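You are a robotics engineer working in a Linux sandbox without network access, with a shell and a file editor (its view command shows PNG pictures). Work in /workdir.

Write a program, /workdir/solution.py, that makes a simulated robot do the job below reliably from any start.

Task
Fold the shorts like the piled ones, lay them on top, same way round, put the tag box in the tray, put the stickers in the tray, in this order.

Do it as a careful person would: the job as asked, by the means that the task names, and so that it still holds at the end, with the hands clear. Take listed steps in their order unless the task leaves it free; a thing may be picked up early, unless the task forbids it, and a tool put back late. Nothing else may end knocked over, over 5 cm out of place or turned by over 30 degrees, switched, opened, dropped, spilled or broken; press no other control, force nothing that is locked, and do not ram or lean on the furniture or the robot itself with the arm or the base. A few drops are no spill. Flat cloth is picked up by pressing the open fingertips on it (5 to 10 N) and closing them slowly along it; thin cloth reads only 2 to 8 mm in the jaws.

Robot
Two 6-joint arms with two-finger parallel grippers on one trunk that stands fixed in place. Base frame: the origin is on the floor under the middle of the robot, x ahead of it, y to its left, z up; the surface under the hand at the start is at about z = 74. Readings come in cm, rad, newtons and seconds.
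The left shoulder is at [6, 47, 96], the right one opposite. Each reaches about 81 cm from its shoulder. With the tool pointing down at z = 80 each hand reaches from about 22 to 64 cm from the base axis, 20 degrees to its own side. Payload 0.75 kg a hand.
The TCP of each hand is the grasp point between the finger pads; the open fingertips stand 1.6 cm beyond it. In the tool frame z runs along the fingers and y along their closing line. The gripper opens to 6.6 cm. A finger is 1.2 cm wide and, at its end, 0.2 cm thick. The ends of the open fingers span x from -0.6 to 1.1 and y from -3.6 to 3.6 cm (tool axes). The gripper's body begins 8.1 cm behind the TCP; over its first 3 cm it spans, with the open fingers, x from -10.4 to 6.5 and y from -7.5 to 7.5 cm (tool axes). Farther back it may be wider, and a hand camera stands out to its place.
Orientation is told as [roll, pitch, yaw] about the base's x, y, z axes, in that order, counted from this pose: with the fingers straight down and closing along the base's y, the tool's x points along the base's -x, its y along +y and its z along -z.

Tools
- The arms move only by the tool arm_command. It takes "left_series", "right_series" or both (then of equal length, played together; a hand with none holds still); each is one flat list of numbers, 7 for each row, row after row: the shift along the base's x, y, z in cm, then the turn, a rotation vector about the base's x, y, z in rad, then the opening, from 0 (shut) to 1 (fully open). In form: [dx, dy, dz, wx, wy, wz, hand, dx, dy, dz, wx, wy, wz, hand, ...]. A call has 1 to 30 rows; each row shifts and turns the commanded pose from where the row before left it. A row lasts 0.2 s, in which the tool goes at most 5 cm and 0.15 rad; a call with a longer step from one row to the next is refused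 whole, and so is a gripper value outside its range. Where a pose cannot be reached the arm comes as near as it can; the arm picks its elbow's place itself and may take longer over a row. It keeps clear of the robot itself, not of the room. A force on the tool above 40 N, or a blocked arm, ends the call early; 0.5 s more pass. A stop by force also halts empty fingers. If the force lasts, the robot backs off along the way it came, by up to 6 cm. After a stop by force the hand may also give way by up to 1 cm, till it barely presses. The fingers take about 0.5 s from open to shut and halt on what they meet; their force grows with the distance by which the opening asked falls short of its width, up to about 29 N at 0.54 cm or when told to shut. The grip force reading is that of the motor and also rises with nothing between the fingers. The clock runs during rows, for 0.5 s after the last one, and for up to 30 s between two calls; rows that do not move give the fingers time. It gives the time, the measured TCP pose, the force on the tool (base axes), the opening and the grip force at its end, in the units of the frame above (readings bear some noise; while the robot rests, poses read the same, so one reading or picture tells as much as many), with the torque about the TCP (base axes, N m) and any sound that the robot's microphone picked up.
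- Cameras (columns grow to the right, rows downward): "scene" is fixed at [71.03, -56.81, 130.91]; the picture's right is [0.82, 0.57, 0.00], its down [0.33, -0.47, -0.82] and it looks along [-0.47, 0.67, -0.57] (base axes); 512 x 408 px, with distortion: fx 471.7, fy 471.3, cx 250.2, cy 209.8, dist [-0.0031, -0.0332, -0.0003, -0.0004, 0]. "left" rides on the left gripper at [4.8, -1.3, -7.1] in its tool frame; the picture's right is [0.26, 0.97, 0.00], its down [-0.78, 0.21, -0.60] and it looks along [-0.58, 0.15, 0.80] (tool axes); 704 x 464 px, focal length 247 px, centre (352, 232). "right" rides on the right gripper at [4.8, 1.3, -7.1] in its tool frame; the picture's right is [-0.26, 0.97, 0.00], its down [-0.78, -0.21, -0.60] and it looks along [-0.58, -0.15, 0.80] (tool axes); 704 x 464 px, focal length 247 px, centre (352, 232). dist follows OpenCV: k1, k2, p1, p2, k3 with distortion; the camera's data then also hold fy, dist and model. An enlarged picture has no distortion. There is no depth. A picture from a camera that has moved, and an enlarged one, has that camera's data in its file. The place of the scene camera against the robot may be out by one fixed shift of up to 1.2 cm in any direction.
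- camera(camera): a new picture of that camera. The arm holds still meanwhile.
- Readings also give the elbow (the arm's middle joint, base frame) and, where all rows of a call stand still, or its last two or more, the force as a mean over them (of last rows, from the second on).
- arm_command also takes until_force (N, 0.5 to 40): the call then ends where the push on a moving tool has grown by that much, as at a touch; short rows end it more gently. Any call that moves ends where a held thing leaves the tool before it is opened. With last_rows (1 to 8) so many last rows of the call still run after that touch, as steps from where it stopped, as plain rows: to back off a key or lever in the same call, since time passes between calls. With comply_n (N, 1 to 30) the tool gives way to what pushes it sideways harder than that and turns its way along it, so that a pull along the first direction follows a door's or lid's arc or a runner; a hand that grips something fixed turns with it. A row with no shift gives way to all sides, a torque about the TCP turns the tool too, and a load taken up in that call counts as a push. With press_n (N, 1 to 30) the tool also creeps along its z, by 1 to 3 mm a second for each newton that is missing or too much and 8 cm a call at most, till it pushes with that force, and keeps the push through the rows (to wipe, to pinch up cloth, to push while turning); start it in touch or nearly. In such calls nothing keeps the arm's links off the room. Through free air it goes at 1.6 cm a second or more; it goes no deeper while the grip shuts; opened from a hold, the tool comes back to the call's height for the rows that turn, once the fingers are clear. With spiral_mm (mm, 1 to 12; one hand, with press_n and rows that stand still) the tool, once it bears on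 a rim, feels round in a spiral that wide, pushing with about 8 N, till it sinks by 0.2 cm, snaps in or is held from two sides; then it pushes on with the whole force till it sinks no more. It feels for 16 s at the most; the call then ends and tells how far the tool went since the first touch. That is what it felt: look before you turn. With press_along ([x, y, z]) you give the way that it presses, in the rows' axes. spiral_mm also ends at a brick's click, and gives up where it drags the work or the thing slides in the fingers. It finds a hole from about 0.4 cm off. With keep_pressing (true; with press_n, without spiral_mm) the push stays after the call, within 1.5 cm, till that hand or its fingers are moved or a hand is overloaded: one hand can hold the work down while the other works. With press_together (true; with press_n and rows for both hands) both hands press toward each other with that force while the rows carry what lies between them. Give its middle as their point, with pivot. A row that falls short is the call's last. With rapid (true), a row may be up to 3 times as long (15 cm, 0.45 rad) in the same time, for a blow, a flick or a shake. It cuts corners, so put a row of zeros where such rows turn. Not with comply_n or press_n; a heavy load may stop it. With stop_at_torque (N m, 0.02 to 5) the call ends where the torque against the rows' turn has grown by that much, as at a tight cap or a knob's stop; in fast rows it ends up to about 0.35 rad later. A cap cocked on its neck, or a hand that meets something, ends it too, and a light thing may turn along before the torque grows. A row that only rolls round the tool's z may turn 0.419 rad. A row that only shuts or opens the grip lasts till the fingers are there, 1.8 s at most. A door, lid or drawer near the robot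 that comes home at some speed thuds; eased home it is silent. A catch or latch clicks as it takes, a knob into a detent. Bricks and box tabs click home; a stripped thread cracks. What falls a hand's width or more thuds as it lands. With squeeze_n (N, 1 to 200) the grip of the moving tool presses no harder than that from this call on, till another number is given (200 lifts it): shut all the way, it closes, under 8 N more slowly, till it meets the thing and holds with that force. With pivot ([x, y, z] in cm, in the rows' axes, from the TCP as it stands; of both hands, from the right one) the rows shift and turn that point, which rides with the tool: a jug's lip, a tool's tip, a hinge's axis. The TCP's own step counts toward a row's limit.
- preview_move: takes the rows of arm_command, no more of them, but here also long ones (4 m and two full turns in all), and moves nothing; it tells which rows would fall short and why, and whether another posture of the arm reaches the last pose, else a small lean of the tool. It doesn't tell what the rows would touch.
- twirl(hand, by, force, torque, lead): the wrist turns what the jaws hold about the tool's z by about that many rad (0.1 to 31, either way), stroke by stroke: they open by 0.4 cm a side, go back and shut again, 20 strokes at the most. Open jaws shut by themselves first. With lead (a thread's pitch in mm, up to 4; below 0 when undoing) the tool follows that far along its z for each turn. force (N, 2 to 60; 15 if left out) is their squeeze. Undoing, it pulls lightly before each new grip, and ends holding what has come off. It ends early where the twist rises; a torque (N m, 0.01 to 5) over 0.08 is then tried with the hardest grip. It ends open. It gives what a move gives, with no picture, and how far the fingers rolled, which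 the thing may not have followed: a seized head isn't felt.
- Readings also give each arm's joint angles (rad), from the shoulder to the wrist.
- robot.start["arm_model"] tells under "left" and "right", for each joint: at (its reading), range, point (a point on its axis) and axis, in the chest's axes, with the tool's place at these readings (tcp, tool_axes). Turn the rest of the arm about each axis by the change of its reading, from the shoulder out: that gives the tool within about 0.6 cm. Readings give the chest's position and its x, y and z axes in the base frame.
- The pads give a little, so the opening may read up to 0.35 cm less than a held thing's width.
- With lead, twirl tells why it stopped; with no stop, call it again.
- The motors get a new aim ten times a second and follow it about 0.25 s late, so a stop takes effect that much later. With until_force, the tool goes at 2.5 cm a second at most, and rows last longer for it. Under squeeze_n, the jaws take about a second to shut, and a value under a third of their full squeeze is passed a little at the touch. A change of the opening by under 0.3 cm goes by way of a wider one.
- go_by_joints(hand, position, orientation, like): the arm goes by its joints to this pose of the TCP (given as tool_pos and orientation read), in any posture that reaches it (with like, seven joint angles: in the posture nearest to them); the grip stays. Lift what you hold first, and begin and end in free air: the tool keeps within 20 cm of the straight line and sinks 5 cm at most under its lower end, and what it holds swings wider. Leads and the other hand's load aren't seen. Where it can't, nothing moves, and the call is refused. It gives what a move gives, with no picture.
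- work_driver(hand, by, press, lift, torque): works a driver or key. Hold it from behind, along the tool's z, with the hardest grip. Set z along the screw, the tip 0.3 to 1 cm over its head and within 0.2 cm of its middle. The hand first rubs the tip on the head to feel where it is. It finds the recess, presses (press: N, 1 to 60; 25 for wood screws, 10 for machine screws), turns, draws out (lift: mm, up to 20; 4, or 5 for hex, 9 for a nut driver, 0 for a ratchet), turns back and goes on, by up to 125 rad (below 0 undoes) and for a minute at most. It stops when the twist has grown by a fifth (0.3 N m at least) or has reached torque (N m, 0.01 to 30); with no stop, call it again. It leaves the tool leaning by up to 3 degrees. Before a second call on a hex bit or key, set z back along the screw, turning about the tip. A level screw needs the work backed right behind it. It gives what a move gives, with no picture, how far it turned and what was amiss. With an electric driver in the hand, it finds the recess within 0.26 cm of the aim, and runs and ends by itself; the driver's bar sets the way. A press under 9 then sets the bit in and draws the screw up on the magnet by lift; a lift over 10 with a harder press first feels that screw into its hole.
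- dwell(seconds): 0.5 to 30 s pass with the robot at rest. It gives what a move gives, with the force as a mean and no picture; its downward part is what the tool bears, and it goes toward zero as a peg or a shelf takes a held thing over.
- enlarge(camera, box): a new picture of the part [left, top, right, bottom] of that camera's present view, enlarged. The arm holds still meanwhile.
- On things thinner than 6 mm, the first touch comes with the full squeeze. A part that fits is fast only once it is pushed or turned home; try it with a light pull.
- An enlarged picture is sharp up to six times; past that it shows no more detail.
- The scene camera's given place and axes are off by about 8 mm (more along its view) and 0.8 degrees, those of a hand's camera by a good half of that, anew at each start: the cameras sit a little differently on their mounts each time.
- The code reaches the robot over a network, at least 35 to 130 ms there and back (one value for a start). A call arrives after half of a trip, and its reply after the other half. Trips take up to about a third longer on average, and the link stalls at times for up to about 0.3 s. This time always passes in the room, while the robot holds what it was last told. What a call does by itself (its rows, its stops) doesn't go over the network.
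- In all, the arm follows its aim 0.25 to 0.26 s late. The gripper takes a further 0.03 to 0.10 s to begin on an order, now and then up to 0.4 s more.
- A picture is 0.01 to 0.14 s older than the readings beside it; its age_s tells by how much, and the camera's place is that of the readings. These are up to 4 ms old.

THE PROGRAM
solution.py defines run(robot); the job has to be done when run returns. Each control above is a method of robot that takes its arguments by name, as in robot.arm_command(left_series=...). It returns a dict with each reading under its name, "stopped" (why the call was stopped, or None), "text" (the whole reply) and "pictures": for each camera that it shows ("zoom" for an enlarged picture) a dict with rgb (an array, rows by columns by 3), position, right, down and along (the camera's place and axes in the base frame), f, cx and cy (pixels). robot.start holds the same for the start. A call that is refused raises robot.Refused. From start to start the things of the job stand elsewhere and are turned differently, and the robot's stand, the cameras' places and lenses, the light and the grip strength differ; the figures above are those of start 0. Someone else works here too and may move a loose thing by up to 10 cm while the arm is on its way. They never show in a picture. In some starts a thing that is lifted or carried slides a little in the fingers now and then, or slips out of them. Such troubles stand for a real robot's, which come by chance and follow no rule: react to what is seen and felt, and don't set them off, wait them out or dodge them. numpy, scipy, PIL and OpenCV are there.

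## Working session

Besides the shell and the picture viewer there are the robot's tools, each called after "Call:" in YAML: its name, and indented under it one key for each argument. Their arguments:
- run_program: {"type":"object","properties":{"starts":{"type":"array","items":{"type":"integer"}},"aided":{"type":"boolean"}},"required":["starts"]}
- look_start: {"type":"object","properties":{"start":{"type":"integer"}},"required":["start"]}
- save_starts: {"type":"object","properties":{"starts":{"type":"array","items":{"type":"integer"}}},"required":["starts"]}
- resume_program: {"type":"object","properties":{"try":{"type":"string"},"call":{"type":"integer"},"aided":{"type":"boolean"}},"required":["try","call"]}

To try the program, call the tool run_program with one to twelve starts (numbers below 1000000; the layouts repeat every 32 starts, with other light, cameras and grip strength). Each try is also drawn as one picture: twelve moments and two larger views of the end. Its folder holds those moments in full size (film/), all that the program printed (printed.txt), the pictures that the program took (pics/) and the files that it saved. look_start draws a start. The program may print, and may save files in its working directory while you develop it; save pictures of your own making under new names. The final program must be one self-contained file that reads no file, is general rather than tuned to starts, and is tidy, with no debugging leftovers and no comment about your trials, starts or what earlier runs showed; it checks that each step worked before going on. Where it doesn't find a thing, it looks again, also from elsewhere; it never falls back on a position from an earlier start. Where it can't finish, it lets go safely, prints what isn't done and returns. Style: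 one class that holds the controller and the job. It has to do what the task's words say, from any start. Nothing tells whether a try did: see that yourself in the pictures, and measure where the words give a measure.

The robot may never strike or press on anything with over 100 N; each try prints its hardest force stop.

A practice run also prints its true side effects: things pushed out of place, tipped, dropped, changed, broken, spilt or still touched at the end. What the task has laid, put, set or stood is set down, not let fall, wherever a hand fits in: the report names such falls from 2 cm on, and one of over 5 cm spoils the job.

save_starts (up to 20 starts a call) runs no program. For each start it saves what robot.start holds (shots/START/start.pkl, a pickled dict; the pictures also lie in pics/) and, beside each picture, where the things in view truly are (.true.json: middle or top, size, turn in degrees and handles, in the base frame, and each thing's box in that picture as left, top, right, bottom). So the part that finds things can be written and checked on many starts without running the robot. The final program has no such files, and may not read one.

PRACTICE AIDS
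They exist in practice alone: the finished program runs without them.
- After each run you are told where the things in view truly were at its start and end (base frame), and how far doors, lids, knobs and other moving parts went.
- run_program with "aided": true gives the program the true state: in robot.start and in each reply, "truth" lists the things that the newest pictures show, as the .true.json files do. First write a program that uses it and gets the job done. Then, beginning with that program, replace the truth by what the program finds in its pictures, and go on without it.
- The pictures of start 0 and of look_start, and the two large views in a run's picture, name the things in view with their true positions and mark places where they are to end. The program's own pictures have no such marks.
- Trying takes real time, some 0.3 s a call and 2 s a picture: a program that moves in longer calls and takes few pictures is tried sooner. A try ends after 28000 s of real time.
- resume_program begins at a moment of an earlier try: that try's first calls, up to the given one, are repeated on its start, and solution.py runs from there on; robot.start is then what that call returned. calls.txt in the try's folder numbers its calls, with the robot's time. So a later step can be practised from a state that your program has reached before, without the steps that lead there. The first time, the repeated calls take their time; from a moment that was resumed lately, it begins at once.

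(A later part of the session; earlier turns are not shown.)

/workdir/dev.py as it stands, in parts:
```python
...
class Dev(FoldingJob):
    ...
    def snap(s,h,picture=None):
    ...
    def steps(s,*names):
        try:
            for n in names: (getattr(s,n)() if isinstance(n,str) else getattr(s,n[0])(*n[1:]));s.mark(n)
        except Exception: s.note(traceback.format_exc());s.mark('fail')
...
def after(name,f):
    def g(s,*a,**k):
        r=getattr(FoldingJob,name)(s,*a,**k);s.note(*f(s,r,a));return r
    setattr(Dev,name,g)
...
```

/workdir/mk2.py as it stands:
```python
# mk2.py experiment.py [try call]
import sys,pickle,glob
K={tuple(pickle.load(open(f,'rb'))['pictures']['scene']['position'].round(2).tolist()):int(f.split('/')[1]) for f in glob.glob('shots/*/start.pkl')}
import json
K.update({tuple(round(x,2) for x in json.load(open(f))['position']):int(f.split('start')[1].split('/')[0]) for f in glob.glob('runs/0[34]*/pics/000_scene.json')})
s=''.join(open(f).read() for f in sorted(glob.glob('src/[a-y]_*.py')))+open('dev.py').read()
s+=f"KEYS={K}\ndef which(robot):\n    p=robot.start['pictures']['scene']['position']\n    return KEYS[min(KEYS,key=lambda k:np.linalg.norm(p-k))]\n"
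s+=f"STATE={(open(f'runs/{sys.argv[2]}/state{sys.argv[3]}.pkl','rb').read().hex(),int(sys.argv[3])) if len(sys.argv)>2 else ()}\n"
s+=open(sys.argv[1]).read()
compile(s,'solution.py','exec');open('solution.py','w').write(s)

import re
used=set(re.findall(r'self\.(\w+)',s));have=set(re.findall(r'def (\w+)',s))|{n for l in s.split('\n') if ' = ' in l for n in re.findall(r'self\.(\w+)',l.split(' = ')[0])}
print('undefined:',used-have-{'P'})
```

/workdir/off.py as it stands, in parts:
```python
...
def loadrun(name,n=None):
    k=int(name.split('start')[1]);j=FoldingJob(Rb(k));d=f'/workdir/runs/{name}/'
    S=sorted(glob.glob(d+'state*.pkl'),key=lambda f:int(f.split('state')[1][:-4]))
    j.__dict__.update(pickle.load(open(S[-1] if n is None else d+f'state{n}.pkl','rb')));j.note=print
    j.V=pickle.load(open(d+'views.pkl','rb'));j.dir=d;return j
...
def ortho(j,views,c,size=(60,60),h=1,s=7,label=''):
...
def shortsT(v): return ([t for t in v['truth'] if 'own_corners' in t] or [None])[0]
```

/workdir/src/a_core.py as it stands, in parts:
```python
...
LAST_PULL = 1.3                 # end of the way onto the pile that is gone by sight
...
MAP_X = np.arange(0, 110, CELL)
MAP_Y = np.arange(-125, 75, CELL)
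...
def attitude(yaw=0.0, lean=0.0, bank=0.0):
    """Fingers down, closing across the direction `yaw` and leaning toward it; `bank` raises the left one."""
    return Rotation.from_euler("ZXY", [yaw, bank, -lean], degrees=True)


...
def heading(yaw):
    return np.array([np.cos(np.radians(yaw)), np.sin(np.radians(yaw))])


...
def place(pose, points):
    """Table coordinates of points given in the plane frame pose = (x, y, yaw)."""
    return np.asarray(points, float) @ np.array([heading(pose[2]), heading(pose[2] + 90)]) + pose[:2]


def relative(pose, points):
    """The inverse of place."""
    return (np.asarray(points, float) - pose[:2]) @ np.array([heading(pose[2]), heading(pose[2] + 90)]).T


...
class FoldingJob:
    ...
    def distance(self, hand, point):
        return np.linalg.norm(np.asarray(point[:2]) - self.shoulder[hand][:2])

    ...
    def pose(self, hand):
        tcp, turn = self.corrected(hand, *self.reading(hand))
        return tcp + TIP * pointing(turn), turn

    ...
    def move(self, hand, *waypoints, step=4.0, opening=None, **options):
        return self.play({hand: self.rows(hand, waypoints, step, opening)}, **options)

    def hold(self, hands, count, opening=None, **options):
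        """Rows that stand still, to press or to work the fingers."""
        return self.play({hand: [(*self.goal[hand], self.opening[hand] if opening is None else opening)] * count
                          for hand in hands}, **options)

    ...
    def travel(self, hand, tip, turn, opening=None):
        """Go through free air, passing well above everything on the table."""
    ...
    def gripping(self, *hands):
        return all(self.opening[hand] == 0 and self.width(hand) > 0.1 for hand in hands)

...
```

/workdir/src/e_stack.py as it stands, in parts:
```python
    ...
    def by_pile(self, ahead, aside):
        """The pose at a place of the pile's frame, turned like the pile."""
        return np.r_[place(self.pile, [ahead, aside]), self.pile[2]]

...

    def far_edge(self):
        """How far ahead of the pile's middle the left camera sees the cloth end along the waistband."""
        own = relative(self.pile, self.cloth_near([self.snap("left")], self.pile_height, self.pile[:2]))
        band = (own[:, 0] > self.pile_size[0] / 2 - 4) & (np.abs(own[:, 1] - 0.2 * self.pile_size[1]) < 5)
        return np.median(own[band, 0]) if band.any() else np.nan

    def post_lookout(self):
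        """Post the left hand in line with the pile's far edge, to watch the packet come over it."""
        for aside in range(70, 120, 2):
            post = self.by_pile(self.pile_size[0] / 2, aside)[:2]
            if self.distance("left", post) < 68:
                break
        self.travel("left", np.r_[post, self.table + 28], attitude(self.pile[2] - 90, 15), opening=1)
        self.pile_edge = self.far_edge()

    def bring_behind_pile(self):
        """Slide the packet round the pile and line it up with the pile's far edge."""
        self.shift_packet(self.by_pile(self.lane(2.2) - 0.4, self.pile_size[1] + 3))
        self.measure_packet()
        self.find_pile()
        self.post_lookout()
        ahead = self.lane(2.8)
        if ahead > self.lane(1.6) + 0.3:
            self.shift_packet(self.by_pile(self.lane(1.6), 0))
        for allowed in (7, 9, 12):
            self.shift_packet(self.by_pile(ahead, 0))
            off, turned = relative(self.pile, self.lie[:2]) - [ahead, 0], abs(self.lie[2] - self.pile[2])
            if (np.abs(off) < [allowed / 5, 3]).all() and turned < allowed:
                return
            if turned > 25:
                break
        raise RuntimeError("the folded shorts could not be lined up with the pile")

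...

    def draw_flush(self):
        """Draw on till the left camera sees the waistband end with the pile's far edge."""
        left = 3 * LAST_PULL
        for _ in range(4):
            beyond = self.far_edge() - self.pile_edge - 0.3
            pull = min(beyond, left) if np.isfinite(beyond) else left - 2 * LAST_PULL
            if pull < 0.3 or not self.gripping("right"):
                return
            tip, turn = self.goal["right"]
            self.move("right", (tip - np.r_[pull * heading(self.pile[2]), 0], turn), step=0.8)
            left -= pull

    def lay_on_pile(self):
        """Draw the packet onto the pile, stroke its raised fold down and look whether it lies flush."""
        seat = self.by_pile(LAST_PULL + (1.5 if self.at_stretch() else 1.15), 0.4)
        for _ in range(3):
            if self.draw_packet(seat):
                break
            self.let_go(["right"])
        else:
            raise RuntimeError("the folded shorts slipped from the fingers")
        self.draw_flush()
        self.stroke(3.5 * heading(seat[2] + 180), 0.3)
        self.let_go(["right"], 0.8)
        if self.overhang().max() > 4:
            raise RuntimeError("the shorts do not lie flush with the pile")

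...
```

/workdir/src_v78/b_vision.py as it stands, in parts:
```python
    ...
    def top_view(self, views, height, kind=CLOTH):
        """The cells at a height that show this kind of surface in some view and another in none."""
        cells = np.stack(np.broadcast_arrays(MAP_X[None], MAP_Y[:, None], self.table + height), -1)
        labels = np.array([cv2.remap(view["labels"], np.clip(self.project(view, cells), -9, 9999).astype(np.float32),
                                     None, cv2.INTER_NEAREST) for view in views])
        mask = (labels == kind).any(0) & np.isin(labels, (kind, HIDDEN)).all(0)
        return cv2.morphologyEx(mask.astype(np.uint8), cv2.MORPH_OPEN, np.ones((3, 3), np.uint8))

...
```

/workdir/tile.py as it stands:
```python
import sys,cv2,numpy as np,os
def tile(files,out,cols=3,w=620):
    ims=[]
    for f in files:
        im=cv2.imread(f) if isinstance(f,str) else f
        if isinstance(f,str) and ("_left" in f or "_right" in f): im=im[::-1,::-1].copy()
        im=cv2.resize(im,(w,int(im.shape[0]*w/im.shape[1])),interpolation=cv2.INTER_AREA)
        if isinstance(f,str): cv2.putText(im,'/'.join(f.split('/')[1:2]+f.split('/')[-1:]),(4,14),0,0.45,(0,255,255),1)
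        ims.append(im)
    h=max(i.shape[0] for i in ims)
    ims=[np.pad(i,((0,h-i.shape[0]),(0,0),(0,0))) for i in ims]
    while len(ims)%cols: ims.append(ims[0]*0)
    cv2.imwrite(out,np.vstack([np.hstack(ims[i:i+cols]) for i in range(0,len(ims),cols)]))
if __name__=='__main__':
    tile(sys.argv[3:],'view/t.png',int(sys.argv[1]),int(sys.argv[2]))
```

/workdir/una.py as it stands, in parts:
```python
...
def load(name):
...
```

```bash
cd /workdir && python3 - <<'E'
p='src/e_stack.py';s=open(p).read()
a=s.index('    def far_edge');b=s.index('    def bring_behind_pile')
s=s[:a]+'''    def far_edge(self):
        """How far ahead of the pile's middle the left camera sees the cloth on the pile end; NaN if it doesn't."""
        rows, columns = np.nonzero(self.top_view([self.snap("left")], self.pile_height))
        ahead, aside = relative(self.pile, np.c_[MAP_X[columns], MAP_Y[rows]]).T
        strips = [ahead[(np.abs(aside - middle) < 1) & (ahead < self.pile_size[0])] for middle in range(-14, 15, 2)]
        ends = sorted(strip.max() for strip in strips if len(strip))
        return ends[-4] if len(ends) > 6 else np.nan

    def post_lookout(self):
        """Post the left hand in line with the pile's far edge, to watch the packet come over it."""
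        for aside in range(70, 120, 2):
            post = self.by_pile(self.pile_size[0] / 2, aside)[:2]
            if self.distance("left", post) < 66:
                break
        self.travel("left", np.r_[post, self.table + 36], attitude(self.pile[2] - 115, 17), opening=1)
        self.hold(["left"], 3)
        self.pile_edge = self.far_edge()

'''+s[b:]
open(p,'w').write(s)
E
cat >> dev.py <<'E'
after('far_edge',lambda s,r,a:("EDGE",float(r),float(r-getattr(s,'pile_edge',r)),'tip',relative(s.pile,s.pose('right')[0][:2])))
E
cat > x10.py <<'E'
class D2(Dev):
    def overhang(s):
        s.far_edge();return super().overhang()
def run(robot):
    j=D2(robot)
    j.steps('survey','fold_waist','fold_leg','tuck_legs','square_packet','bring_behind_pile','draw_onto_pile',('park','right'),('put_in_tray','tag box'),('put_in_tray','stickers'),'withdraw')
E
python3 mk2.py x10.py
```

```text
undefined: set()
```

```bash
cd /workdir && sed -i 's/return ends\[-4\] if len(ends) > 6 else np.nan/return np.mean(ends[-7:-1]) if len(ends) > 6 else np.nan/' src/e_stack.py && python3 mk2.py x10.py
```

```text
undefined: set()
```

Call:
run_program:
  starts: [193,177]
  aided: true

```text
start 193: the program ran to its end; ended at 581 s after 398 calls; force stops 0; side effects: none; picture: runs/079_start193/film.png
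truly, at the start (base frame, cm): red shorts middle [53.8, -28.0, 74.3], its own corners (two of the hem, then the upper outer ends) [[30.0, 3.7, 74.6], [30.0, -59.7, 74.6], [78.0, -47.8, 74.7], [77.9, -8.5, 75.1]], the middle of its top edge [78.0, -28.0, 74.2], 100% lying open; tag box middle [31.6, 14.6, 75.4], turned 27.0 degrees; order tray top [53.0, 16.0, 74.4], turned -90.0 degrees; stickers middle [40.9, 11.5, 75.3], turned 91.0 degrees; tray middle [53.0, 16.0, 76.0], turned -90.0 degrees
truly, at the end (base frame, cm): red shorts middle [50.7, -76.1, 78.2], its own corners (two of the hem, then the upper outer ends) [[53.9, -91.1, 77.3], [60.6, -93.0, 76.6], [67.2, -81.9, 76.7], [64.6, -81.0, 79.6]], the middle of its top edge [65.8, -62.7, 78.3], 33% lying open; tag box middle [52.3, 13.3, 75.8], turned -2.0 degrees; order tray top [53.0, 16.0, 74.4], turned -90.0 degrees; stickers middle [52.6, 19.9, 75.7], turned 2.0 degrees

start 177: the program ran to its end; ended at 531 s after 346 calls; force stops 0; side effects: none; picture: runs/079_start177/film.png
truly, at the start (base frame, cm): red shorts middle [48.8, -33.0, 74.3], its own corners (two of the hem, then the upper outer ends) [[25.0, -1.3, 74.6], [25.0, -64.7, 74.6], [73.0, -52.8, 74.7], [72.9, -13.5, 75.1]], the middle of its top edge [73.0, -33.0, 74.2], 100% lying open; tag box middle [32.5, 17.0, 75.4], turned -133.0 degrees; order tray top [48.0, 11.0, 74.4], turned -90.0 degrees; stickers middle [35.4, 4.8, 75.3], turned 6.0 degrees; tray middle [48.0, 11.0, 76.0], turned -90.0 degrees
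truly, at the end (base frame, cm): red shorts middle [46.7, -81.2, 78.1], its own corners (two of the hem, then the upper outer ends) [[54.7, -98.1, 77.2], [56.0, -98.1, 77.7], [62.7, -85.5, 77.1], [60.4, -85.9, 78.9]], the middle of its top edge [60.5, -66.8, 78.9], 31% lying open; tag box middle [47.7, 8.5, 75.8], turned 179.0 degrees; order tray top [48.0, 11.0, 74.4], turned -90.0 degrees; stickers middle [47.7, 14.6, 75.7], turned -84.0 degrees
```

```bash
cd /workdir; for k in 193 177; do echo == $k; sed -n '/===== square_packet/,/===== draw_onto/p' runs/079_start$k/log.txt | grep -v '^\[[0-9]*\]   \.' | cut -c1-220; done
cat > fin.py <<'E'
from off import *
import re
np.set_printoptions(precision=1)
PILES=pickle.load(open('piles.pkl','rb'))
def one(name):
    j=loadrun(name);L=open(j.dir+'log.txt').read();k=int(name.split('start')[1])
    m=re.search(r'\[(\d+)\] ===== (draw_onto_pile|fail)',L);n=int(m[1])
    W=[v for v in j.V if v['hand']=='right' and v['n']<=n][-4:]
    P=PILES[k%32][0];t=np.r_[P['centre'][:2],P['yaw']+90]
    im,px=ortho(j,[W[i] for i in(2,3,0,1)],t,(42,46),4,10,name)
    cv2.polylines(im,[px(place(t,np.array([[1,1],[1,-1],[-1,-1],[-1,1]])*[13.9,15.85]))],True,(0,255,0),1)
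    cv2.polylines(im,[px(place(j.pile,j.pile_shape))],True,(255,255,0),1)
    T=[shortsT(v) for v in j.V if shortsT(v)]
    o=[]
    if T:
        c=relative(t,np.array(T[-1]['own_corners']+[T[-1]['neck']])[:,:2]);o=['far/l/r',np.r_[c.max(0),-c[:,1].min()]-[13.9,15.85,15.85],'hem',c[:2,0]]
        c=relative(t,np.array(T[-1]['corners'])[:,:2]);o+=['near %.1f'%(-c[:,0].min()-13.9)]
    print(name,'L%d'%(k%32),'seen',re.findall(r'stack (.*)',L),*o,'edge',[float(x) for x in re.findall(r'EDGE \S+ (\S+)',L)][1:],'len %.1f'%(np.ptp(j.packet_shape[:,0])-j.pile_size[0]),'STOPS',L.count('STOP'),m[2][:4])
    return im
if __name__=='__main__':
    N=[d[5:] for r in sys.argv[1:] for d in sorted(glob.glob(f'runs/{r}*'))]
    tile([one(n) for n in N],'view/t.png',min(len(N),4),440)
E
python3 fin.py 079
python3 - <<'E'
import cv2,re,numpy as np
R=[]
for k in (193,177):
    d=f'/workdir/runs/079_start{k}/';N=re.findall(r'\[(\d+)\] EDGE',open(d+'log.txt').read())
    I=[cv2.resize(cv2.imread(d+f'v{int(n):03d}_left.png')[190:300,220:380][::-1,::-1],None,fx=2.5,fy=2.5) for n in N[:2]+N[-2:]]
    R.append(np.hstack(I))
cv2.imwrite('/workdir/view/u.png',np.vstack(R))
E
```

```text
== 193
[217] ===== square_packet 326.6
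[229] T [[81.8, -61.3, 74.1], [88.4, -62.4, 74.5], [96.0, -50.5, 74.5], [95.5, -48.4, 76.2]] [95.4, -30.7, 74.3] 78.4
[235] shift [ 81.5 -45.8  -0.9] got [-0.4 -0.3  0.6]
[243] packet [ 81.1 -46.3  -0.2] [29.3 31. ]
[251] pile again [ 51.5 -78.   -0.8]
[254] EDGE 13.57 0.0 tip [-12.9   2.7]
[266] T [[82.3, -93.1, 74.1], [89.1, -93.9, 74.5], [96.4, -82.0, 74.5], [95.8, -79.9, 76.2]] [94.9, -62.2, 74.3] 78.4
[272] shift [ 80.7 -78.4  -0.8] got [0.1 0.5 2.9]
[285] T [[83.2, -94.1, 74.1], [89.9, -95.0, 74.5], [97.4, -83.0, 74.5], [96.9, -80.9, 76.2]] [96.6, -63.2, 74.3] 78.5
[291] shift [ 81.9 -78.4  -0.8] got [ 0.1 -0.1  1.3]
[291] ===== bring_behind_pile 432.7
[291] draw [-12.8   2.1] -59.43 39
[298] pinched 0.7
[307] T [[57.4, -91.4, 77.3], [63.2, -93.0, 74.2], [70.3, -82.4, 74.7], [68.5, -80.8, 79.0]] [69.5, -63.6, 76.1] 81.8
[307] EDGE 16.85 3.27 tip [-11.7   1.9]
[309] T [[54.9, -91.2, 77.3], [61.2, -92.8, 75.4], [67.9, -82.0, 75.6], [65.4, -80.9, 79.7]] [66.9, -63.5, 78.5] 81.8
[309] EDGE 14.81 1.24 tip [-14.5   1.9]
[311] T [[53.9, -91.1, 77.3], [60.6, -93.0, 76.6], [67.2, -81.9, 76.8], [64.3, -80.8, 80.0]] [65.7, -63.3, 79.2] 81.8
[311] EDGE 14.28 0.7 tip [-15.5   1.9]
[316] T [[53.9, -91.1, 77.3], [60.6, -93.0, 76.6], [67.2, -81.9, 76.7], [64.6, -81.0, 79.6]] [65.8, -62.7, 78.3] 81.8
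[316] EDGE 14.28 0.7 tip [-20.8   3.5]
[324] stack [ 0.5  0.5  3.2 -0.5]
[324] ===== draw_onto_pile 478.9
== 177
[190] ===== square_packet 302.4
[202] T [[79.7, -65.3, 74.1], [82.7, -65.5, 74.2], [91.1, -51.3, 74.5], [89.8, -51.2, 75.9]] [88.4, -32.3, 75.4] 77.9
[208] shift [ 75.9 -49.1   2.5] got [-0.2 -0.1  1.2]
[216] packet [ 75.7 -49.4   3.8] [27.7 31.6]
[224] pile again [ 47.  -83.1   2.4]
[227] EDGE 13.69 0.0 tip [-12.4   3.8]
[239] T [[81.8, -97.7, 74.1], [84.9, -97.9, 74.2], [93.1, -83.9, 74.5], [91.7, -83.8, 75.9]] [90.1, -64.9, 75.4] 77.8
[245] shift [ 77.6 -81.8   2.4] got [-0.2 -0.2  2.1]
[245] ===== bring_behind_pile 387.9
[245] draw [-12.3   2.1] -78.13 35
[255] pinched 0.84
[264] T [[55.0, -98.1, 76.9], [56.4, -98.1, 77.4], [63.6, -85.3, 76.0], [62.3, -85.4, 78.4]] [61.5, -66.5, 78.4] 81.5
[264] EDGE 14.66 0.97 tip [-8.9  1.4]
[266] T [[54.8, -98.1, 77.1], [56.2, -98.1, 77.6], [63.3, -85.4, 76.6], [61.8, -85.5, 78.6]] [61.2, -66.6, 78.5] 81.2
[266] EDGE 14.37 0.67 tip [-9.3  1.6]
[268] T [[54.7, -98.1, 77.1], [56.1, -98.1, 77.7], [63.2, -85.4, 76.7], [61.6, -85.5, 78.7]] [61.1, -66.6, 78.6] 81.1
[268] EDGE 14.27 0.58 tip [-9.4  1.6]
[273] T [[54.7, -98.1, 77.2], [56.0, -98.1, 77.7], [62.7, -85.5, 77.1], [60.4, -85.9, 78.9]] [60.5, -66.8, 78.9] 80.1
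[273] EDGE 13.84 0.15 tip [-14.6   3.3]
[281] stack [0.6 0.7 0.6 0.5]
[281] ===== draw_onto_pile 435.5
079_start177 L17 seen ['[0.6 0.7 0.6 0.5]'] far/l/r [ 1.   0.3 -0.9] hem [6.2 7.5] near -0.4 edge [0.97, 0.67, 0.58, 0.15] len 0.7 STOPS 1 draw
079_start193 L1 seen ['[ 0.5  0.5  3.2 -0.5]'] far/l/r [ 1.2  0.2 -1.6] hem [1.8 8.5] near 0.2 edge [3.27, 1.24, 0.7, 0.7] len 2.4 STOPS 0 draw
```

View /workdir/view/t.png

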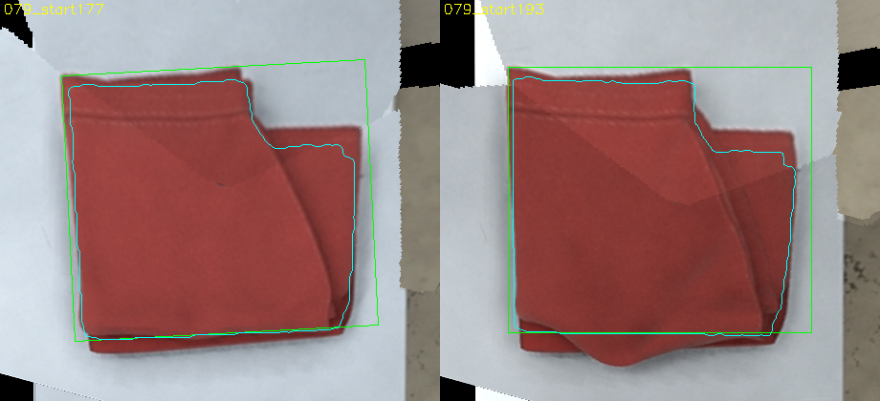

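View /workdir/view/u.png

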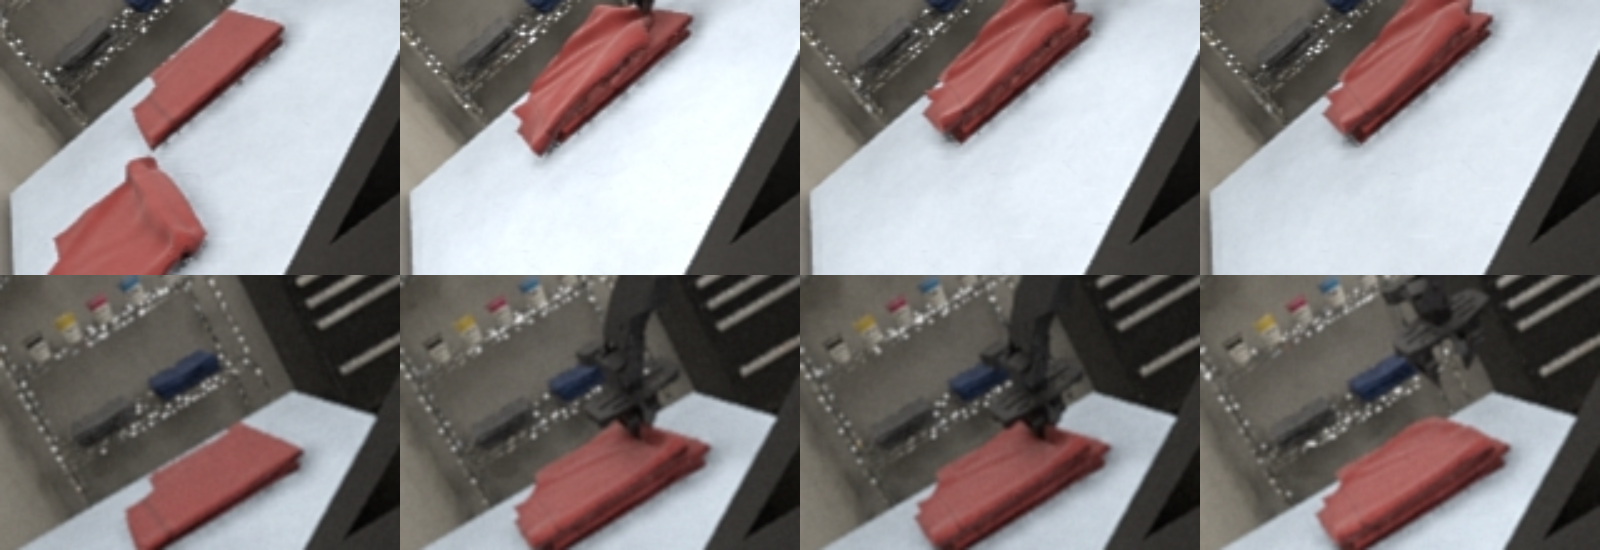

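```bash
cd /workdir && grep -B3 -A3 STOP runs/079_start177/log.txt | cut -c1-300; python3 - <<'E'
from off import *
for n in('079_start177','079_start193'):
    j=loadrun(n);T=[v for v in j.V if shortsT(v)][-1]
    for t in T['truth']: print(t)
print(pickle.load(open('piles.pkl','rb'))[1])
E
grep -v '^\[[0-9]*\]   \.' runs/079_start193/log.txt | head -60 | cut -c1-200
```

```text
[145]   . r tip [ 46.6 -27.6  75. ] goal [ 46.6 -27.6  75. ] F [-2.0, -2.8, 9.2] w 6.57 8 
[146]   . l tip [47.3 -9.7 76. ] goal [47.3 -9.7 76. ] F [7.9, -7.7, -1.1] w 1.52 8 stopped in row 3 (right hand): the held thing left the tool; the commanded pose is now the measured one stopped in row 3 (right hand): the held thing left the tool; the commanded pose is now the measured one
[146]   . r tip [ 46.7 -27.4  75.1] goal [ 46.7 -27.4  75.1] F [0.8, -0.4, 2.9] w 1.86 8 stopped in row 3 (right hand): the held thing left the tool; the commanded pose is now the measured one stopped in row 3 (right hand): the held thing left the tool; the commanded pose is now the measured one
[146] STOP stopped in row 3 (right hand): the held thing left the tool; the commanded pose is now the measured one stopped in row 3 (right hand): the held thing left the tool; the commanded pose is now the measured one
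[147]   . l tip [47.3 -9.8 75.9] goal [46.7 -9.3 75.9] F [-5.3, 5.4, 9.8] w 1.4 8 
[147]   . r tip [ 46.8 -27.4  75. ] goal [ 46.6 -27.6  75. ] F [-5.8, -1.9, 9.5] w 1.86 8 
[148]   . l tip [47.4 -9.8 76. ] goal [46.7 -9.3 76. ] F [-7.5, 7.7, 11.3] w 0.84 8 
{'name': 'red shorts', 'centre': [46.7, -81.2, 78.1], 'corners': [[60.7, -66.9, 77.9], [34.7, -68.9, 77.8], [34.8, -94.8, 77.5], [56.0, -98.1, 77.7]], 'top_z': 80.1, 'own_corners': [[54.7, -98.1, 77.2], [56.0, -98.1, 77.7], [62.7, -85.5, 77.1], [60.4, -85.9, 78.9]], 'lies_open': 0.31, 'neck': [60.5, -66.8, 78.9]}
{'name': 'tag box', 'centre': [47.7, 8.5, 75.8], 'size': [7.0, 4.5, 2.8], 'yaw': 179.0, 'tilt': 0, 'foot_top_z': [74.4, 77.2]}
{'name': 'order tray', 'top': [48.0, 11.0, 74.4], 'size': [15.4, 12.4], 'yaw': -90.0}
{'name': 'stickers', 'centre': [47.7, 14.6, 75.7], 'size': [5.4, 5.4, 2.6], 'yaw': -84.0, 'tilt': 0, 'foot_top_z': [74.4, 77.0]}
{'name': 'tray', 'centre': [48.0, 11.0, 76.0], 'size': [16.0, 13.0, 4.0], 'yaw': -90.0, 'tilt': 0, 'foot_top_z': [74.0, 78.0]}
{'name': 'red shorts', 'centre': [50.7, -76.1, 78.2], 'corners': [[65.8, -62.7, 78.3], [40.7, -63.6, 77.6], [38.0, -89.2, 78.7], [60.6, -93.0, 76.6]], 'top_z': 81.8, 'own_corners': [[53.9, -91.1, 77.3], [60.6, -93.0, 76.6], [67.2, -81.9, 76.7], [64.6, -81.0, 79.6]], 'lies_open': 0.33, 'neck': [65.8, -62.7, 78.3]}
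{'name': 'tag box', 'centre': [52.3, 13.3, 75.8], 'size': [7.0, 4.5, 2.8], 'yaw': -2.0, 'tilt': 0, 'foot_top_z': [74.4, 77.2]}
{'name': 'order tray', 'top': [53.0, 16.0, 74.4], 'size': [15.4, 12.4], 'yaw': -90.0}
{'name': 'stickers', 'centre': [52.6, 19.9, 75.7], 'size': [5.4, 5.4, 2.6], 'yaw': 2.0, 'tilt': 0, 'foot_top_z': [74.4, 77.0]}
{'name': 'tray', 'centre': [53.0, 16.0, 76.0], 'size': [16.0, 13.0, 4.0], 'yaw': -90.0, 'tilt': 0, 'foot_top_z': [74.0, 78.0]}
({'name': 'folded red shorts', 'centre': [52.1, -78.7, 76.4], 'size': [31.7, 27.8, 1.6], 'yaw': -90.0, 'tilt': 0, 'foot_top_z': [75.6, 77.2]}, {'name': 'folded red shorts', 'centre': [51.3, -80.0, 74.8], 'size': [31.7, 27.8, 1.6], 'yaw': -93.0, 'tilt': 0, 'foot_top_z': [73.7, 75.8]}, {'name': 'red shorts', 'centre': [53.8, -28.0, 74.3], 'corners': [[77.9, -8.5, 75.1], [30.0, 3.7, 74.6], [30.0, -59.7, 74.6], [78.0, -47.8, 74.7]], 'top_z': 75.8, 'own_corners': [[30.0, 3.7, 74.6], [30.0, -59.7, 74.6], [78.0, -47.8, 74.7], [77.9, -8.5, 75.1]], 'lies_open': 1.0, 'neck': [78.0, -28.0, 74.2]})
[0] T [[30.0, 3.7, 74.6], [30.0, -59.7, 74.6], [78.0, -47.8, 74.7], [77.9, -8.5, 75.1]] [78.0, -28.0, 74.2] 75.8
[38] mount left [-0.31, 0.14, 0.11] None
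[38] mount right [0.15, -0.13, -0.21] None
[38] cal [array([-1.4,  0.1, -0. ,  4.8,  0.6,  0.5]), array([ 1.1, -0.1,  0.5, -4. , -0.2,  0.6])]
[54] shorts [ 29.8 -27.9  -0.2] 47.53 31.75 19.63 pile [ 51.4 -78.   -0.9] [26.9 29.6] 3.33
[54] ===== survey 67.2
[63] T [[23.9, 4.1, 70.7], [23.9, -60.2, 69.9], [68.6, -47.4, 74.5], [69.0, -10.2, 75.0]] [68.2, -28.5, 74.2] 75.8
[69] near [ 20.3 -28.1  -0.6]
[77] pinched 0.26
[85] T [[45.8, -5.3, 74.4], [23.8, -58.8, 69.6], [68.7, -48.6, 74.5], [69.7, -45.7, 76.0]] [69.5, -29.2, 74.3] 76.7
[91] half [ 22.2 -27.3  -0.6]
[91] ===== fold_waist 121.9
[101] T [[55.1, -1.1, 74.3], [30.0, -54.1, 74.3], [77.7, -44.8, 74.5], [78.7, -41.9, 76.0]] [79.2, -25.3, 74.3] 76.7
[107] half [ 31.6 -22.3  -2.7]
[114] pinched 0.26
[123] T [[31.1, -55.9, 75.7], [29.4, -56.9, 74.2], [77.2, -44.7, 74.5], [76.6, -43.0, 76.3]] [76.6, -25.2, 75.0] 76.6
[129] folded half [ 28.9 -25.    0.3] 0.82
[129] ===== fold_leg 181.0
[138] T [[34.5, -29.3, 75.8], [32.8, -30.6, 74.2], [79.6, -19.4, 74.4], [79.1, -17.7, 76.3]] [80.0, 0.1, 74.9] 76.5
[144] folded half [32.4  1.5 -0.4] 1.13
[151] pinched 0.83 0.86
[159] T [[42.5, -27.7, 74.1], [49.2, -29.2, 74.2], [55.3, -19.3, 74.5], [54.9, -17.2, 76.2]] [56.4, 0.4, 74.7] 78.5
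[165] packet [ 41.6 -13.4  -3.2] [28.1 30.4]
[165] ===== tuck_legs 249.9
[185] T [[41.8, -29.2, 74.1], [48.6, -30.5, 74.6], [56.0, -19.2, 74.5], [55.5, -17.1, 76.2]] [56.2, 0.6, 74.4] 78.4
[191] packet [ 41.8 -14.1  -1.3] [28.2 31.4]
[191] spread 2.05
[211] T [[41.6, -30.0, 74.1], [48.3, -31.3, 74.6], [56.4, -19.2, 74.5], [55.9, -17.1, 76.2]] [56.3, 0.6, 74.3] 78.4
[217] packet [ 41.9 -14.3  -1.7] [28.4 32. ]
[217] spread 1.05
[217] ===== square_packet 326.6
[229] T [[81.8, -61.3, 74.1], [88.4, -62.4, 74.5], [96.0, -50.5, 74.5], [95.5, -48.4, 76.2]] [95.4, -30.7, 74.3] 78.4
[235] shift [ 81.5 -45.8  -0.9] got [-0.4 -0.3  0.6]
[243] packet [ 81.1 -46.3  -0.2] [29.3 31. ]
[251] pile again [ 51.5 -78.   -0.8]
[254] EDGE 13.57 0.0 tip [-12.9   2.7]
[266] T [[82.3, -93.1, 74.1], [89.1, -93.9, 74.5], [96.4, -82.0, 74.5], [95.8, -79.9, 76.2]] [94.9, -62.2, 74.3] 78.4
[272] shift [ 80.7 -78.4  -0.8] got [0.1 0.5 2.9]
[285] T [[83.2, -94.1, 74.1], [89.9, -95.0, 74.5], [97.4, -83.0, 74.5], [96.9, -80.9, 76.2]] [96.6, -63.2, 74.3] 78.5
[291] shift [ 81.9 -78.4  -0.8] got [ 0.1 -0.1  1.3]
[291] ===== bring_behind_pile 432.7
[291] draw [-12.8   2.1] -59.43 39
[298] pinched 0.7
[307] T [[57.4, -91.4, 77.3], [63.2, -93.0, 74.2], [70.3, -82.4, 74.7], [68.5, -80.8, 79.0]] [69.5, -63.6, 76.1] 81.8
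[307] EDGE 16.85 3.27 tip [-11.7   1.9]
[309] T [[54.9, -91.2, 77.3], [61.2, -92.8, 75.4], [67.9, -82.0, 75.6], [65.4, -80.9, 79.7]] [66.9, -63.5, 78.5] 81.8
[309] EDGE 14.81 1.24 tip [-14.5   1.9]
[311] T [[53.9, -91.1, 77.3], [60.6, -93.0, 76.6], [67.2, -81.9, 76.8], [64.3, -80.8, 80.0]] [65.7, -63.3, 79.2] 81.8
[311] EDGE 14.28 0.7 tip [-15.5   1.9]
[316] T [[53.9, -91.1, 77.3], [60.6, -93.0, 76.6], [67.2, -81.9, 76.7], [64.6, -81.0, 79.6]] [65.8, -62.7, 78.3] 81.8
[316] EDGE 14.28 0.7 tip [-20.8   3.5]
[324] stack [ 0.5  0.5  3.2 -0.5]
[324] ===== draw_onto_pile 478.9
[325] ===== ('park', 'right') 481.5
[333] tray [52.5 16.2 -0.7] [13.3 16. ]
[337] spot tag box 30 [31.2 14.9 24. ] 0.4748288
[337] spot tag box 30 [31.2 14.8 28. ] 0.49476862
[341] spot tag box 30 [31.  14.4 28. ] 0.8471028
[341] spot tag box 30 [31.  14.6 28. ] 0.6961757
[343] spot tag box 4 [31.4 14.8 28. ] 0.8326826
```

```bash
cd /workdir && python3 - <<'E'
p='src/e_stack.py';s=open(p).read()
a=s.index('    def draw_flush');b=s.index('    def lay_on_pile')
s=s[:a]+'''    def draw_flush(self):
        """Draw on till the left camera sees the waistband end with the pile; a long packet may stand out more."""
        allowed = 0.5 + 0.3 * max(np.ptp(self.packet_shape[:, 0]) - self.pile_size[0], 0)
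        drawn = 0.0
        for _ in range(3):
            beyond = self.far_edge() - self.pile_edge - allowed
            pull = LAST_PULL - drawn if np.isnan(beyond) else min(beyond, 2 * LAST_PULL - drawn)
            if pull < 0.3 or not self.gripping("right"):
                return
            tip, turn = self.goal["right"]
            self.move("right", (tip - np.r_[pull * heading(self.pile[2]), 0], turn), step=0.8)
            drawn += pull

'''+s[b:]
open(p,'w').write(s)
E
diff src_v78/e_stack.py src/e_stack.py; python3 mk2.py x10.py
```

```text
26a27,44
>     def far_edge(self):
>         """How far ahead of the pile's middle the left camera sees the cloth on the pile end; NaN if it doesn't."""
>         rows, columns = np.nonzero(self.top_view([self.snap("left")], self.pile_height))
>         ahead, aside = relative(self.pile, np.c_[MAP_X[columns], MAP_Y[rows]]).T
>         strips = [ahead[(np.abs(aside - middle) < 1) & (ahead < self.pile_size[0])] for middle in range(-14, 15, 2)]
>         ends = sorted(strip.max() for strip in strips if len(strip))
>         return np.mean(ends[-7:-1]) if len(ends) > 6 else np.nan
> 
>     def post_lookout(self):
>         """Post the left hand in line with the pile's far edge, to watch the packet come over it."""
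>         for aside in range(70, 120, 2):
>             post = self.by_pile(self.pile_size[0] / 2, aside)[:2]
>             if self.distance("left", post) < 66:
>                 break
>         self.travel("left", np.r_[post, self.table + 36], attitude(self.pile[2] - 115, 17), opening=1)
>         self.hold(["left"], 3)
>         self.pile_edge = self.far_edge()
> 
31a50
>         self.post_lookout()
86a106,118
>     def draw_flush(self):
>         """Draw on till the left camera sees the waistband end with the pile; a long packet may stand out more."""
>         allowed = 0.5 + 0.3 * max(np.ptp(self.packet_shape[:, 0]) - self.pile_size[0], 0)
>         drawn = 0.0
>         for _ in range(3):
>             beyond = self.far_edge() - self.pile_edge - allowed
>             pull = LAST_PULL - drawn if np.isnan(beyond) else min(beyond, 2 * LAST_PULL - drawn)
>             if pull < 0.3 or not self.gripping("right"):
>                 return
>             tip, turn = self.goal["right"]
>             self.move("right", (tip - np.r_[pull * heading(self.pile[2]), 0], turn), step=0.8)
>             drawn += pull
> 
89c121
<         seat = self.by_pile(1.5 if self.at_stretch() else 1.15, 0)
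---
>         seat = self.by_pile(LAST_PULL + (1.5 if self.at_stretch() else 1.15), 0.4)
95a128
>         self.draw_flush()
undefined: set()
```

Call:
run_program:
  starts: [225,257,289,209,185,186,164,181,188,168,195,174]
  aided: true

```text
start 225: the program ran to its end; ended at 533 s after 383 calls; force stops 0; side effects: none; picture: runs/080_start225/film.png
truly, at the start (base frame, cm): red shorts middle [53.8, -28.0, 74.3], its own corners (two of the hem, then the upper outer ends) [[30.0, 3.7, 74.6], [30.0, -59.7, 74.6], [78.0, -47.8, 74.7], [77.9, -8.5, 75.1]], the middle of its top edge [78.0, -28.0, 74.2], 100% lying open; tag box middle [31.6, 14.6, 75.4], turned 27.0 degrees; order tray top [53.0, 16.0, 74.4], turned -90.0 degrees; stickers middle [40.9, 11.5, 75.3], turned 91.0 degrees; tray middle [53.0, 16.0, 76.0], turned -90.0 degrees
truly, at the end (base frame, cm): red shorts middle [51.7, -76.7, 78.1], its own corners (two of the hem, then the upper outer ends) [[58.3, -92.0, 77.6], [60.2, -93.6, 77.2], [68.0, -82.2, 76.0], [64.5, -83.4, 78.8]], the middle of its top edge [66.7, -64.5, 79.7], 32% lying open; tag box middle [52.4, 13.4, 75.8], turned -1.0 degrees; order tray top [52.9, 16.1, 74.4], turned -90.0 degrees; stickers middle [52.5, 19.7, 75.7], turned 1.0 degrees

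start 257: the program ran to its end; ended at 522 s after 363 calls; force stops 0; side effects: none; picture: runs/080_start257/film.png
truly, at the start (base frame, cm): red shorts middle [53.8, -28.0, 74.3], its own corners (two of the hem, then the upper outer ends) [[30.0, 3.7, 74.6], [30.0, -59.7, 74.6], [78.0, -47.8, 74.7], [77.9, -8.5, 75.1]], the middle of its top edge [78.0, -28.0, 74.2], 100% lying open; tag box middle [31.6, 14.6, 75.4], turned 27.0 degrees; order tray top [53.0, 16.0, 74.4], turned -90.0 degrees; stickers middle [40.9, 11.5, 75.3], turned 91.0 degrees; tray middle [53.0, 16.0, 76.0], turned -90.0 degrees
truly, at the end (base frame, cm): red shorts middle [51.2, -76.7, 78.0], its own corners (two of the hem, then the upper outer ends) [[56.6, -93.0, 76.2], [58.0, -94.4, 77.2], [66.6, -82.5, 75.2], [62.1, -84.7, 79.4]], the middle of its top edge [66.7, -66.2, 79.7], 30% lying open; tag box middle [52.6, 13.4, 75.8], turned -1.0 degrees; order tray top [52.9, 16.1, 74.4], turned -90.0 degrees; stickers middle [52.5, 20.0, 75.7], turned 1.0 degrees

start 289: the program ran to its end; ended at 583 s after 412 calls; force stops 0; side effects: none; picture: runs/080_start289/film.png
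truly, at the start (base frame, cm): red shorts middle [53.8, -28.0, 74.3], its own corners (two of the hem, then the upper outer ends) [[30.0, 3.7, 74.6], [30.0, -59.7, 74.6], [78.0, -47.8, 74.7], [77.9, -8.5, 75.1]], the middle of its top edge [78.0, -28.0, 74.2], 100% lying open; tag box middle [31.6, 14.6, 75.4], turned 27.0 degrees; order tray top [53.0, 16.0, 74.4], turned -90.0 degrees; stickers middle [40.9, 11.5, 75.3], turned 91.0 degrees; tray middle [53.0, 16.0, 76.0], turned -90.0 degrees
truly, at the end (base frame, cm): red shorts middle [51.0, -76.0, 78.1], its own corners (two of the hem, then the upper outer ends) [[56.3, -92.0, 77.3], [59.6, -93.4, 76.7], [67.3, -82.0, 77.4], [64.7, -81.8, 78.7]], the middle of its top edge [66.2, -63.1, 78.9], 33% lying open; tag box middle [52.5, 13.0, 75.8], turned -1.0 degrees; order tray top [53.0, 16.0, 74.4], turned -90.0 degrees; stickers middle [52.6, 19.6, 75.7], turned 2.0 degrees

start 209: the program ran to its end; ended at 550 s after 370 calls; force stops 0; side effects: none; picture: runs/080_start209/film.png
truly, at the start (base frame, cm): red shorts middle [48.8, -33.0, 74.3], its own corners (two of the hem, then the upper outer ends) [[25.0, -1.3, 74.6], [25.0, -64.7, 74.6], [73.0, -52.8, 74.7], [72.9, -13.5, 75.1]], the middle of its top edge [73.0, -33.0, 74.2], 100% lying open; tag box middle [32.5, 17.0, 75.4], turned -133.0 degrees; order tray top [48.0, 11.0, 74.4], turned -90.0 degrees; stickers middle [35.4, 4.8, 75.3], turned 6.0 degrees; tray middle [48.0, 11.0, 76.0], turned -90.0 degrees
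truly, at the end (base frame, cm): red shorts middle [47.0, -81.2, 78.1], its own corners (two of the hem, then the upper outer ends) [[54.7, -98.1, 77.0], [56.4, -97.6, 77.2], [63.4, -84.6, 77.3], [60.0, -86.6, 79.1]], the middle of its top edge [60.7, -67.8, 79.7], 32% lying open; tag box middle [47.6, 8.1, 75.8], turned 179.0 degrees; order tray top [48.0, 11.0, 74.4], turned -90.0 degrees; stickers middle [47.5, 14.4, 75.7], turned -84.0 degrees

start 185: the program ran to its end; ended at 535 s after 375 calls; force stops 0; side effects: none; picture: runs/080_start185/film.png
truly, at the start (base frame, cm): red shorts middle [53.8, -28.0, 74.3], its own corners (two of the hem, then the upper outer ends) [[30.0, 3.7, 74.6], [30.0, -59.7, 74.6], [78.0, -47.8, 74.7], [77.9, -8.5, 75.1]], the middle of its top edge [78.0, -28.0, 74.2], 100% lying open; tag box middle [38.6, 24.1, 75.4], turned 49.0 degrees; order tray top [53.0, 16.0, 74.4], turned -90.0 degrees; stickers middle [38.6, 11.6, 75.3], turned -79.0 degrees; tray middle [53.0, 16.0, 76.0], turned -90.0 degrees
truly, at the end (base frame, cm): red shorts middle [49.1, -75.2, 78.1], its own corners (two of the hem, then the upper outer ends) [[57.0, -91.4, 77.4], [57.7, -92.8, 77.7], [63.1, -82.2, 77.6], [61.7, -80.7, 79.8]], the middle of its top edge [63.6, -62.5, 77.8], 30% lying open; tag box middle [52.9, 13.1, 75.8], turned 1.0 degrees; order tray top [53.0, 16.0, 74.4], turned -90.0 degrees; stickers middle [52.6, 19.7, 75.7], turned -167.0 degrees

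start 186: the program ran to its end; ended at 525 s after 347 calls; force stops 0; side effects: none; picture: runs/080_start186/film.png
truly, at the start (base frame, cm): red shorts middle [48.8, -38.0, 74.3], its own corners (two of the hem, then the upper outer ends) [[25.0, -6.3, 74.6], [25.0, -69.7, 74.6], [73.0, -57.8, 74.7], [72.9, -18.5, 75.1]], the middle of its top edge [73.0, -38.0, 74.2], 100% lying open; tag box middle [34.4, 12.5, 75.4], turned 113.0 degrees; order tray top [48.0, 6.0, 74.4], turned -90.0 degrees; stickers middle [32.5, 2.0, 75.3], turned 33.0 degrees; tray middle [48.0, 6.0, 76.0], turned -90.0 degrees
truly, at the end (base frame, cm): red shorts middle [42.4, -86.3, 78.1], its own corners (two of the hem, then the upper outer ends) [[49.1, -103.5, 76.7], [50.3, -103.2, 78.2], [57.8, -92.1, 77.6], [54.9, -93.6, 79.3]], the middle of its top edge [57.5, -75.2, 79.5], 30% lying open; tag box middle [47.5, 3.8, 75.8], turned -180.0 degrees; order tray top [47.8, 6.2, 74.4], turned -89.0 degrees; stickers middle [47.8, 10.0, 75.7], turned -56.0 degrees

start 164: the program ran to its end; ended at 551 s after 358 calls; force stops 0; side effects: none; picture: runs/080_start164/film.png
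truly, at the start (base frame, cm): red shorts middle [48.8, -23.0, 74.3], its own corners (two of the hem, then the upper outer ends) [[25.0, 8.7, 74.6], [25.0, -54.7, 74.6], [73.0, -42.8, 74.7], [72.9, -3.5, 75.1]], the middle of its top edge [73.0, -23.0, 74.2], 100% lying open; tag box middle [35.8, 30.0, 75.4], turned 65.0 degrees; order tray top [48.0, 21.0, 74.4], turned -90.0 degrees; stickers middle [33.1, 20.3, 75.3], turned -77.0 degrees; tray middle [48.0, 21.0, 76.0], turned -90.0 degrees
truly, at the end (base frame, cm): red shorts middle [44.9, -70.3, 78.1], its own corners (two of the hem, then the upper outer ends) [[49.8, -88.4, 77.2], [52.8, -88.3, 77.6], [58.6, -77.9, 77.6], [57.9, -76.5, 79.4]], the middle of its top edge [60.2, -58.4, 77.7], 30% lying open; tag box middle [47.8, 18.3, 75.8], turned 1.0 degrees; order tray top [48.0, 21.0, 74.4], turned -90.0 degrees; stickers middle [47.9, 25.0, 75.7], turned -166.0 degrees; tray middle [48.0, 21.0, 76.0], turned -90.0 degrees

start 181: the program ran to its end; ended at 424 s after 281 calls; force stops 0; side effects: none; picture: runs/080_start181/film.png
truly, at the start (base frame, cm): red shorts middle [48.8, -18.0, 74.3], its own corners (two of the hem, then the upper outer ends) [[25.0, 13.7, 74.6], [25.0, -49.7, 74.6], [73.0, -37.8, 74.7], [72.9, 1.5, 75.1]], the middle of its top edge [73.0, -18.0, 74.2], 100% lying open; tag box middle [28.6, 39.3, 75.4], turned -65.0 degrees; order tray top [48.0, 26.0, 74.4], turned -90.0 degrees; stickers middle [26.4, 25.8, 75.3], turned -14.0 degrees; tray middle [48.0, 26.0, 76.0], turned -90.0 degrees
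truly, at the end (base frame, cm): red shorts middle [43.9, -64.0, 77.7], its own corners (two of the hem, then the upper outer ends) [[51.2, -77.3, 74.2], [54.8, -78.6, 74.2], [59.0, -65.6, 74.2], [58.0, -67.2, 75.6]], the middle of its top edge [55.0, -47.9, 75.3], 30% lying open; tag box middle [28.6, 39.3, 75.4], turned -65.0 degrees; order tray top [48.0, 26.0, 74.4], turned -90.0 degrees; stickers middle [26.4, 25.8, 75.3], turned -14.0 degrees; folded red shorts middle [37.9, -67.4, 76.4], turned -79.0 degrees; folded red shorts middle [37.6, -68.1, 74.8], turned -82.0 degrees; tray middle [48.0, 26.0, 76.0], turned -90.0 degrees

start 188: the program ran to its end; ended at 553 s after 383 calls; force stops 0; side effects: none; picture: runs/080_start188/film.png
truly, at the start (base frame, cm): red shorts middle [43.8, -18.0, 74.3], its own corners (two of the hem, then the upper outer ends) [[20.0, 13.7, 74.6], [20.0, -49.7, 74.6], [68.0, -37.8, 74.7], [67.9, 1.5, 75.0]], the middle of its top edge [68.0, -18.0, 74.2], 100% lying open; tag box middle [23.8, 18.0, 75.4], turned -86.0 degrees; order tray top [43.0, 26.0, 74.4], turned -90.0 degrees; stickers middle [27.6, 40.4, 75.3], turned 147.0 degrees; tray middle [43.0, 26.0, 76.0], turned -90.0 degrees
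truly, at the end (base frame, cm): red shorts middle [37.1, -63.9, 78.1], its own corners (two of the hem, then the upper outer ends) [[45.4, -79.5, 77.8], [45.2, -81.6, 77.3], [52.8, -69.1, 77.4], [49.1, -70.0, 78.8]], the middle of its top edge [51.5, -50.9, 79.2], 31% lying open; tag box middle [42.8, 23.2, 75.8], turned -1.0 degrees; order tray top [43.0, 26.0, 74.4], turned -90.0 degrees; stickers middle [43.0, 29.9, 75.7], turned 57.0 degrees; tray middle [43.0, 26.0, 76.0], turned -90.0 degrees; folded red shorts middle [37.5, -66.5, 76.4], turned -90.0 degrees

start 168: the program ran to its end; ended at 499 s after 332 calls; force stops 0; side effects: none; picture: runs/080_start168/film.png
truly, at the start (base frame, cm): red shorts middle [43.8, -33.0, 74.3], its own corners (two of the hem, then the upper outer ends) [[20.0, -1.3, 74.6], [20.0, -64.7, 74.6], [68.0, -52.8, 74.7], [67.9, -13.5, 75.1]], the middle of its top edge [68.0, -33.0, 74.2], 100% lying open; tag box middle [28.0, 23.1, 75.4], turned 15.0 degrees; order tray top [43.0, 11.0, 74.4], turned -90.0 degrees; stickers middle [24.3, 9.8, 75.3], turned -157.0 degrees; tray middle [43.0, 11.0, 76.0], turned -90.0 degrees
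truly, at the end (base frame, cm): red shorts middle [34.3, -80.5, 78.1], its own corners (two of the hem, then the upper outer ends) [[44.1, -97.2, 77.4], [44.0, -95.4, 78.8], [49.7, -83.1, 77.4], [48.2, -86.1, 78.8]], the middle of its top edge [47.7, -67.2, 79.1], 31% lying open; tag box middle [42.5, 8.3, 75.8], turned 0.0 degrees; order tray top [43.0, 11.0, 74.4], turned -90.0 degrees; stickers middle [42.8, 14.7, 75.7], turned 108.0 degrees

start 195: the program ran to its end; ended at 607 s after 382 calls; force stops 0; side effects: none; picture: runs/080_start195/film.png
truly, at the start (base frame, cm): red shorts middle [48.8, -23.0, 74.3], its own corners (two of the hem, then the upper outer ends) [[25.0, 8.7, 74.6], [25.0, -54.7, 74.6], [73.0, -42.8, 74.7], [72.9, -3.5, 75.1]], the middle of its top edge [73.0, -23.0, 74.2], 100% lying open; tag box middle [27.0, 23.7, 75.4], turned -5.0 degrees; order tray top [48.0, 21.0, 74.4], turned -90.0 degrees; stickers middle [26.7, 16.0, 75.3], turned -93.0 degrees; tray middle [48.0, 21.0, 76.0], turned -90.0 degrees
truly, at the end (base frame, cm): red shorts middle [40.6, -69.9, 78.1], its own corners (two of the hem, then the upper outer ends) [[45.4, -87.6, 77.5], [47.9, -88.0, 77.3], [55.1, -76.8, 77.7], [54.6, -75.1, 79.2]], the middle of its top edge [56.5, -57.3, 77.5], 31% lying open; tag box middle [47.9, 18.3, 75.8], turned 0.0 degrees; order tray top [48.0, 21.0, 74.4], turned -90.0 degrees; stickers middle [47.8, 24.8, 75.7], turned 178.0 degrees; tray middle [48.0, 21.0, 76.0], turned -90.0 degrees

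start 174: the program ran to its end; ended at 462 s after 321 calls; force stops 0; side effects: none; picture: runs/080_start174/film.png
truly, at the start (base frame, cm): red shorts middle [48.8, -38.0, 74.3], its own corners (two of the hem, then the upper outer ends) [[25.0, -6.3, 74.6], [25.0, -69.7, 74.6], [73.0, -57.8, 74.7], [72.9, -18.5, 75.1]], the middle of its top edge [73.0, -38.0, 74.2], 100% lying open; tag box middle [33.0, 21.7, 75.4], turned 142.0 degrees; order tray top [48.0, 6.0, 74.4], turned -90.0 degrees; stickers middle [34.6, -0.9, 75.3], turned 122.0 degrees; tray middle [48.0, 6.0, 76.0], turned -90.0 degrees
truly, at the end (base frame, cm): red shorts middle [40.3, -85.0, 78.2], its own corners (two of the hem, then the upper outer ends) [[50.0, -99.4, 77.5], [51.5, -100.1, 79.8], [55.6, -87.6, 77.7], [53.6, -89.5, 78.6]], the middle of its top edge [52.2, -70.1, 79.4], 30% lying open; tag box middle [47.7, 3.5, 75.8], turned -179.0 degrees; order tray top [47.9, 6.1, 74.4], turned -89.0 degrees; stickers middle [47.8, 10.2, 75.7], turned 33.0 degrees
```

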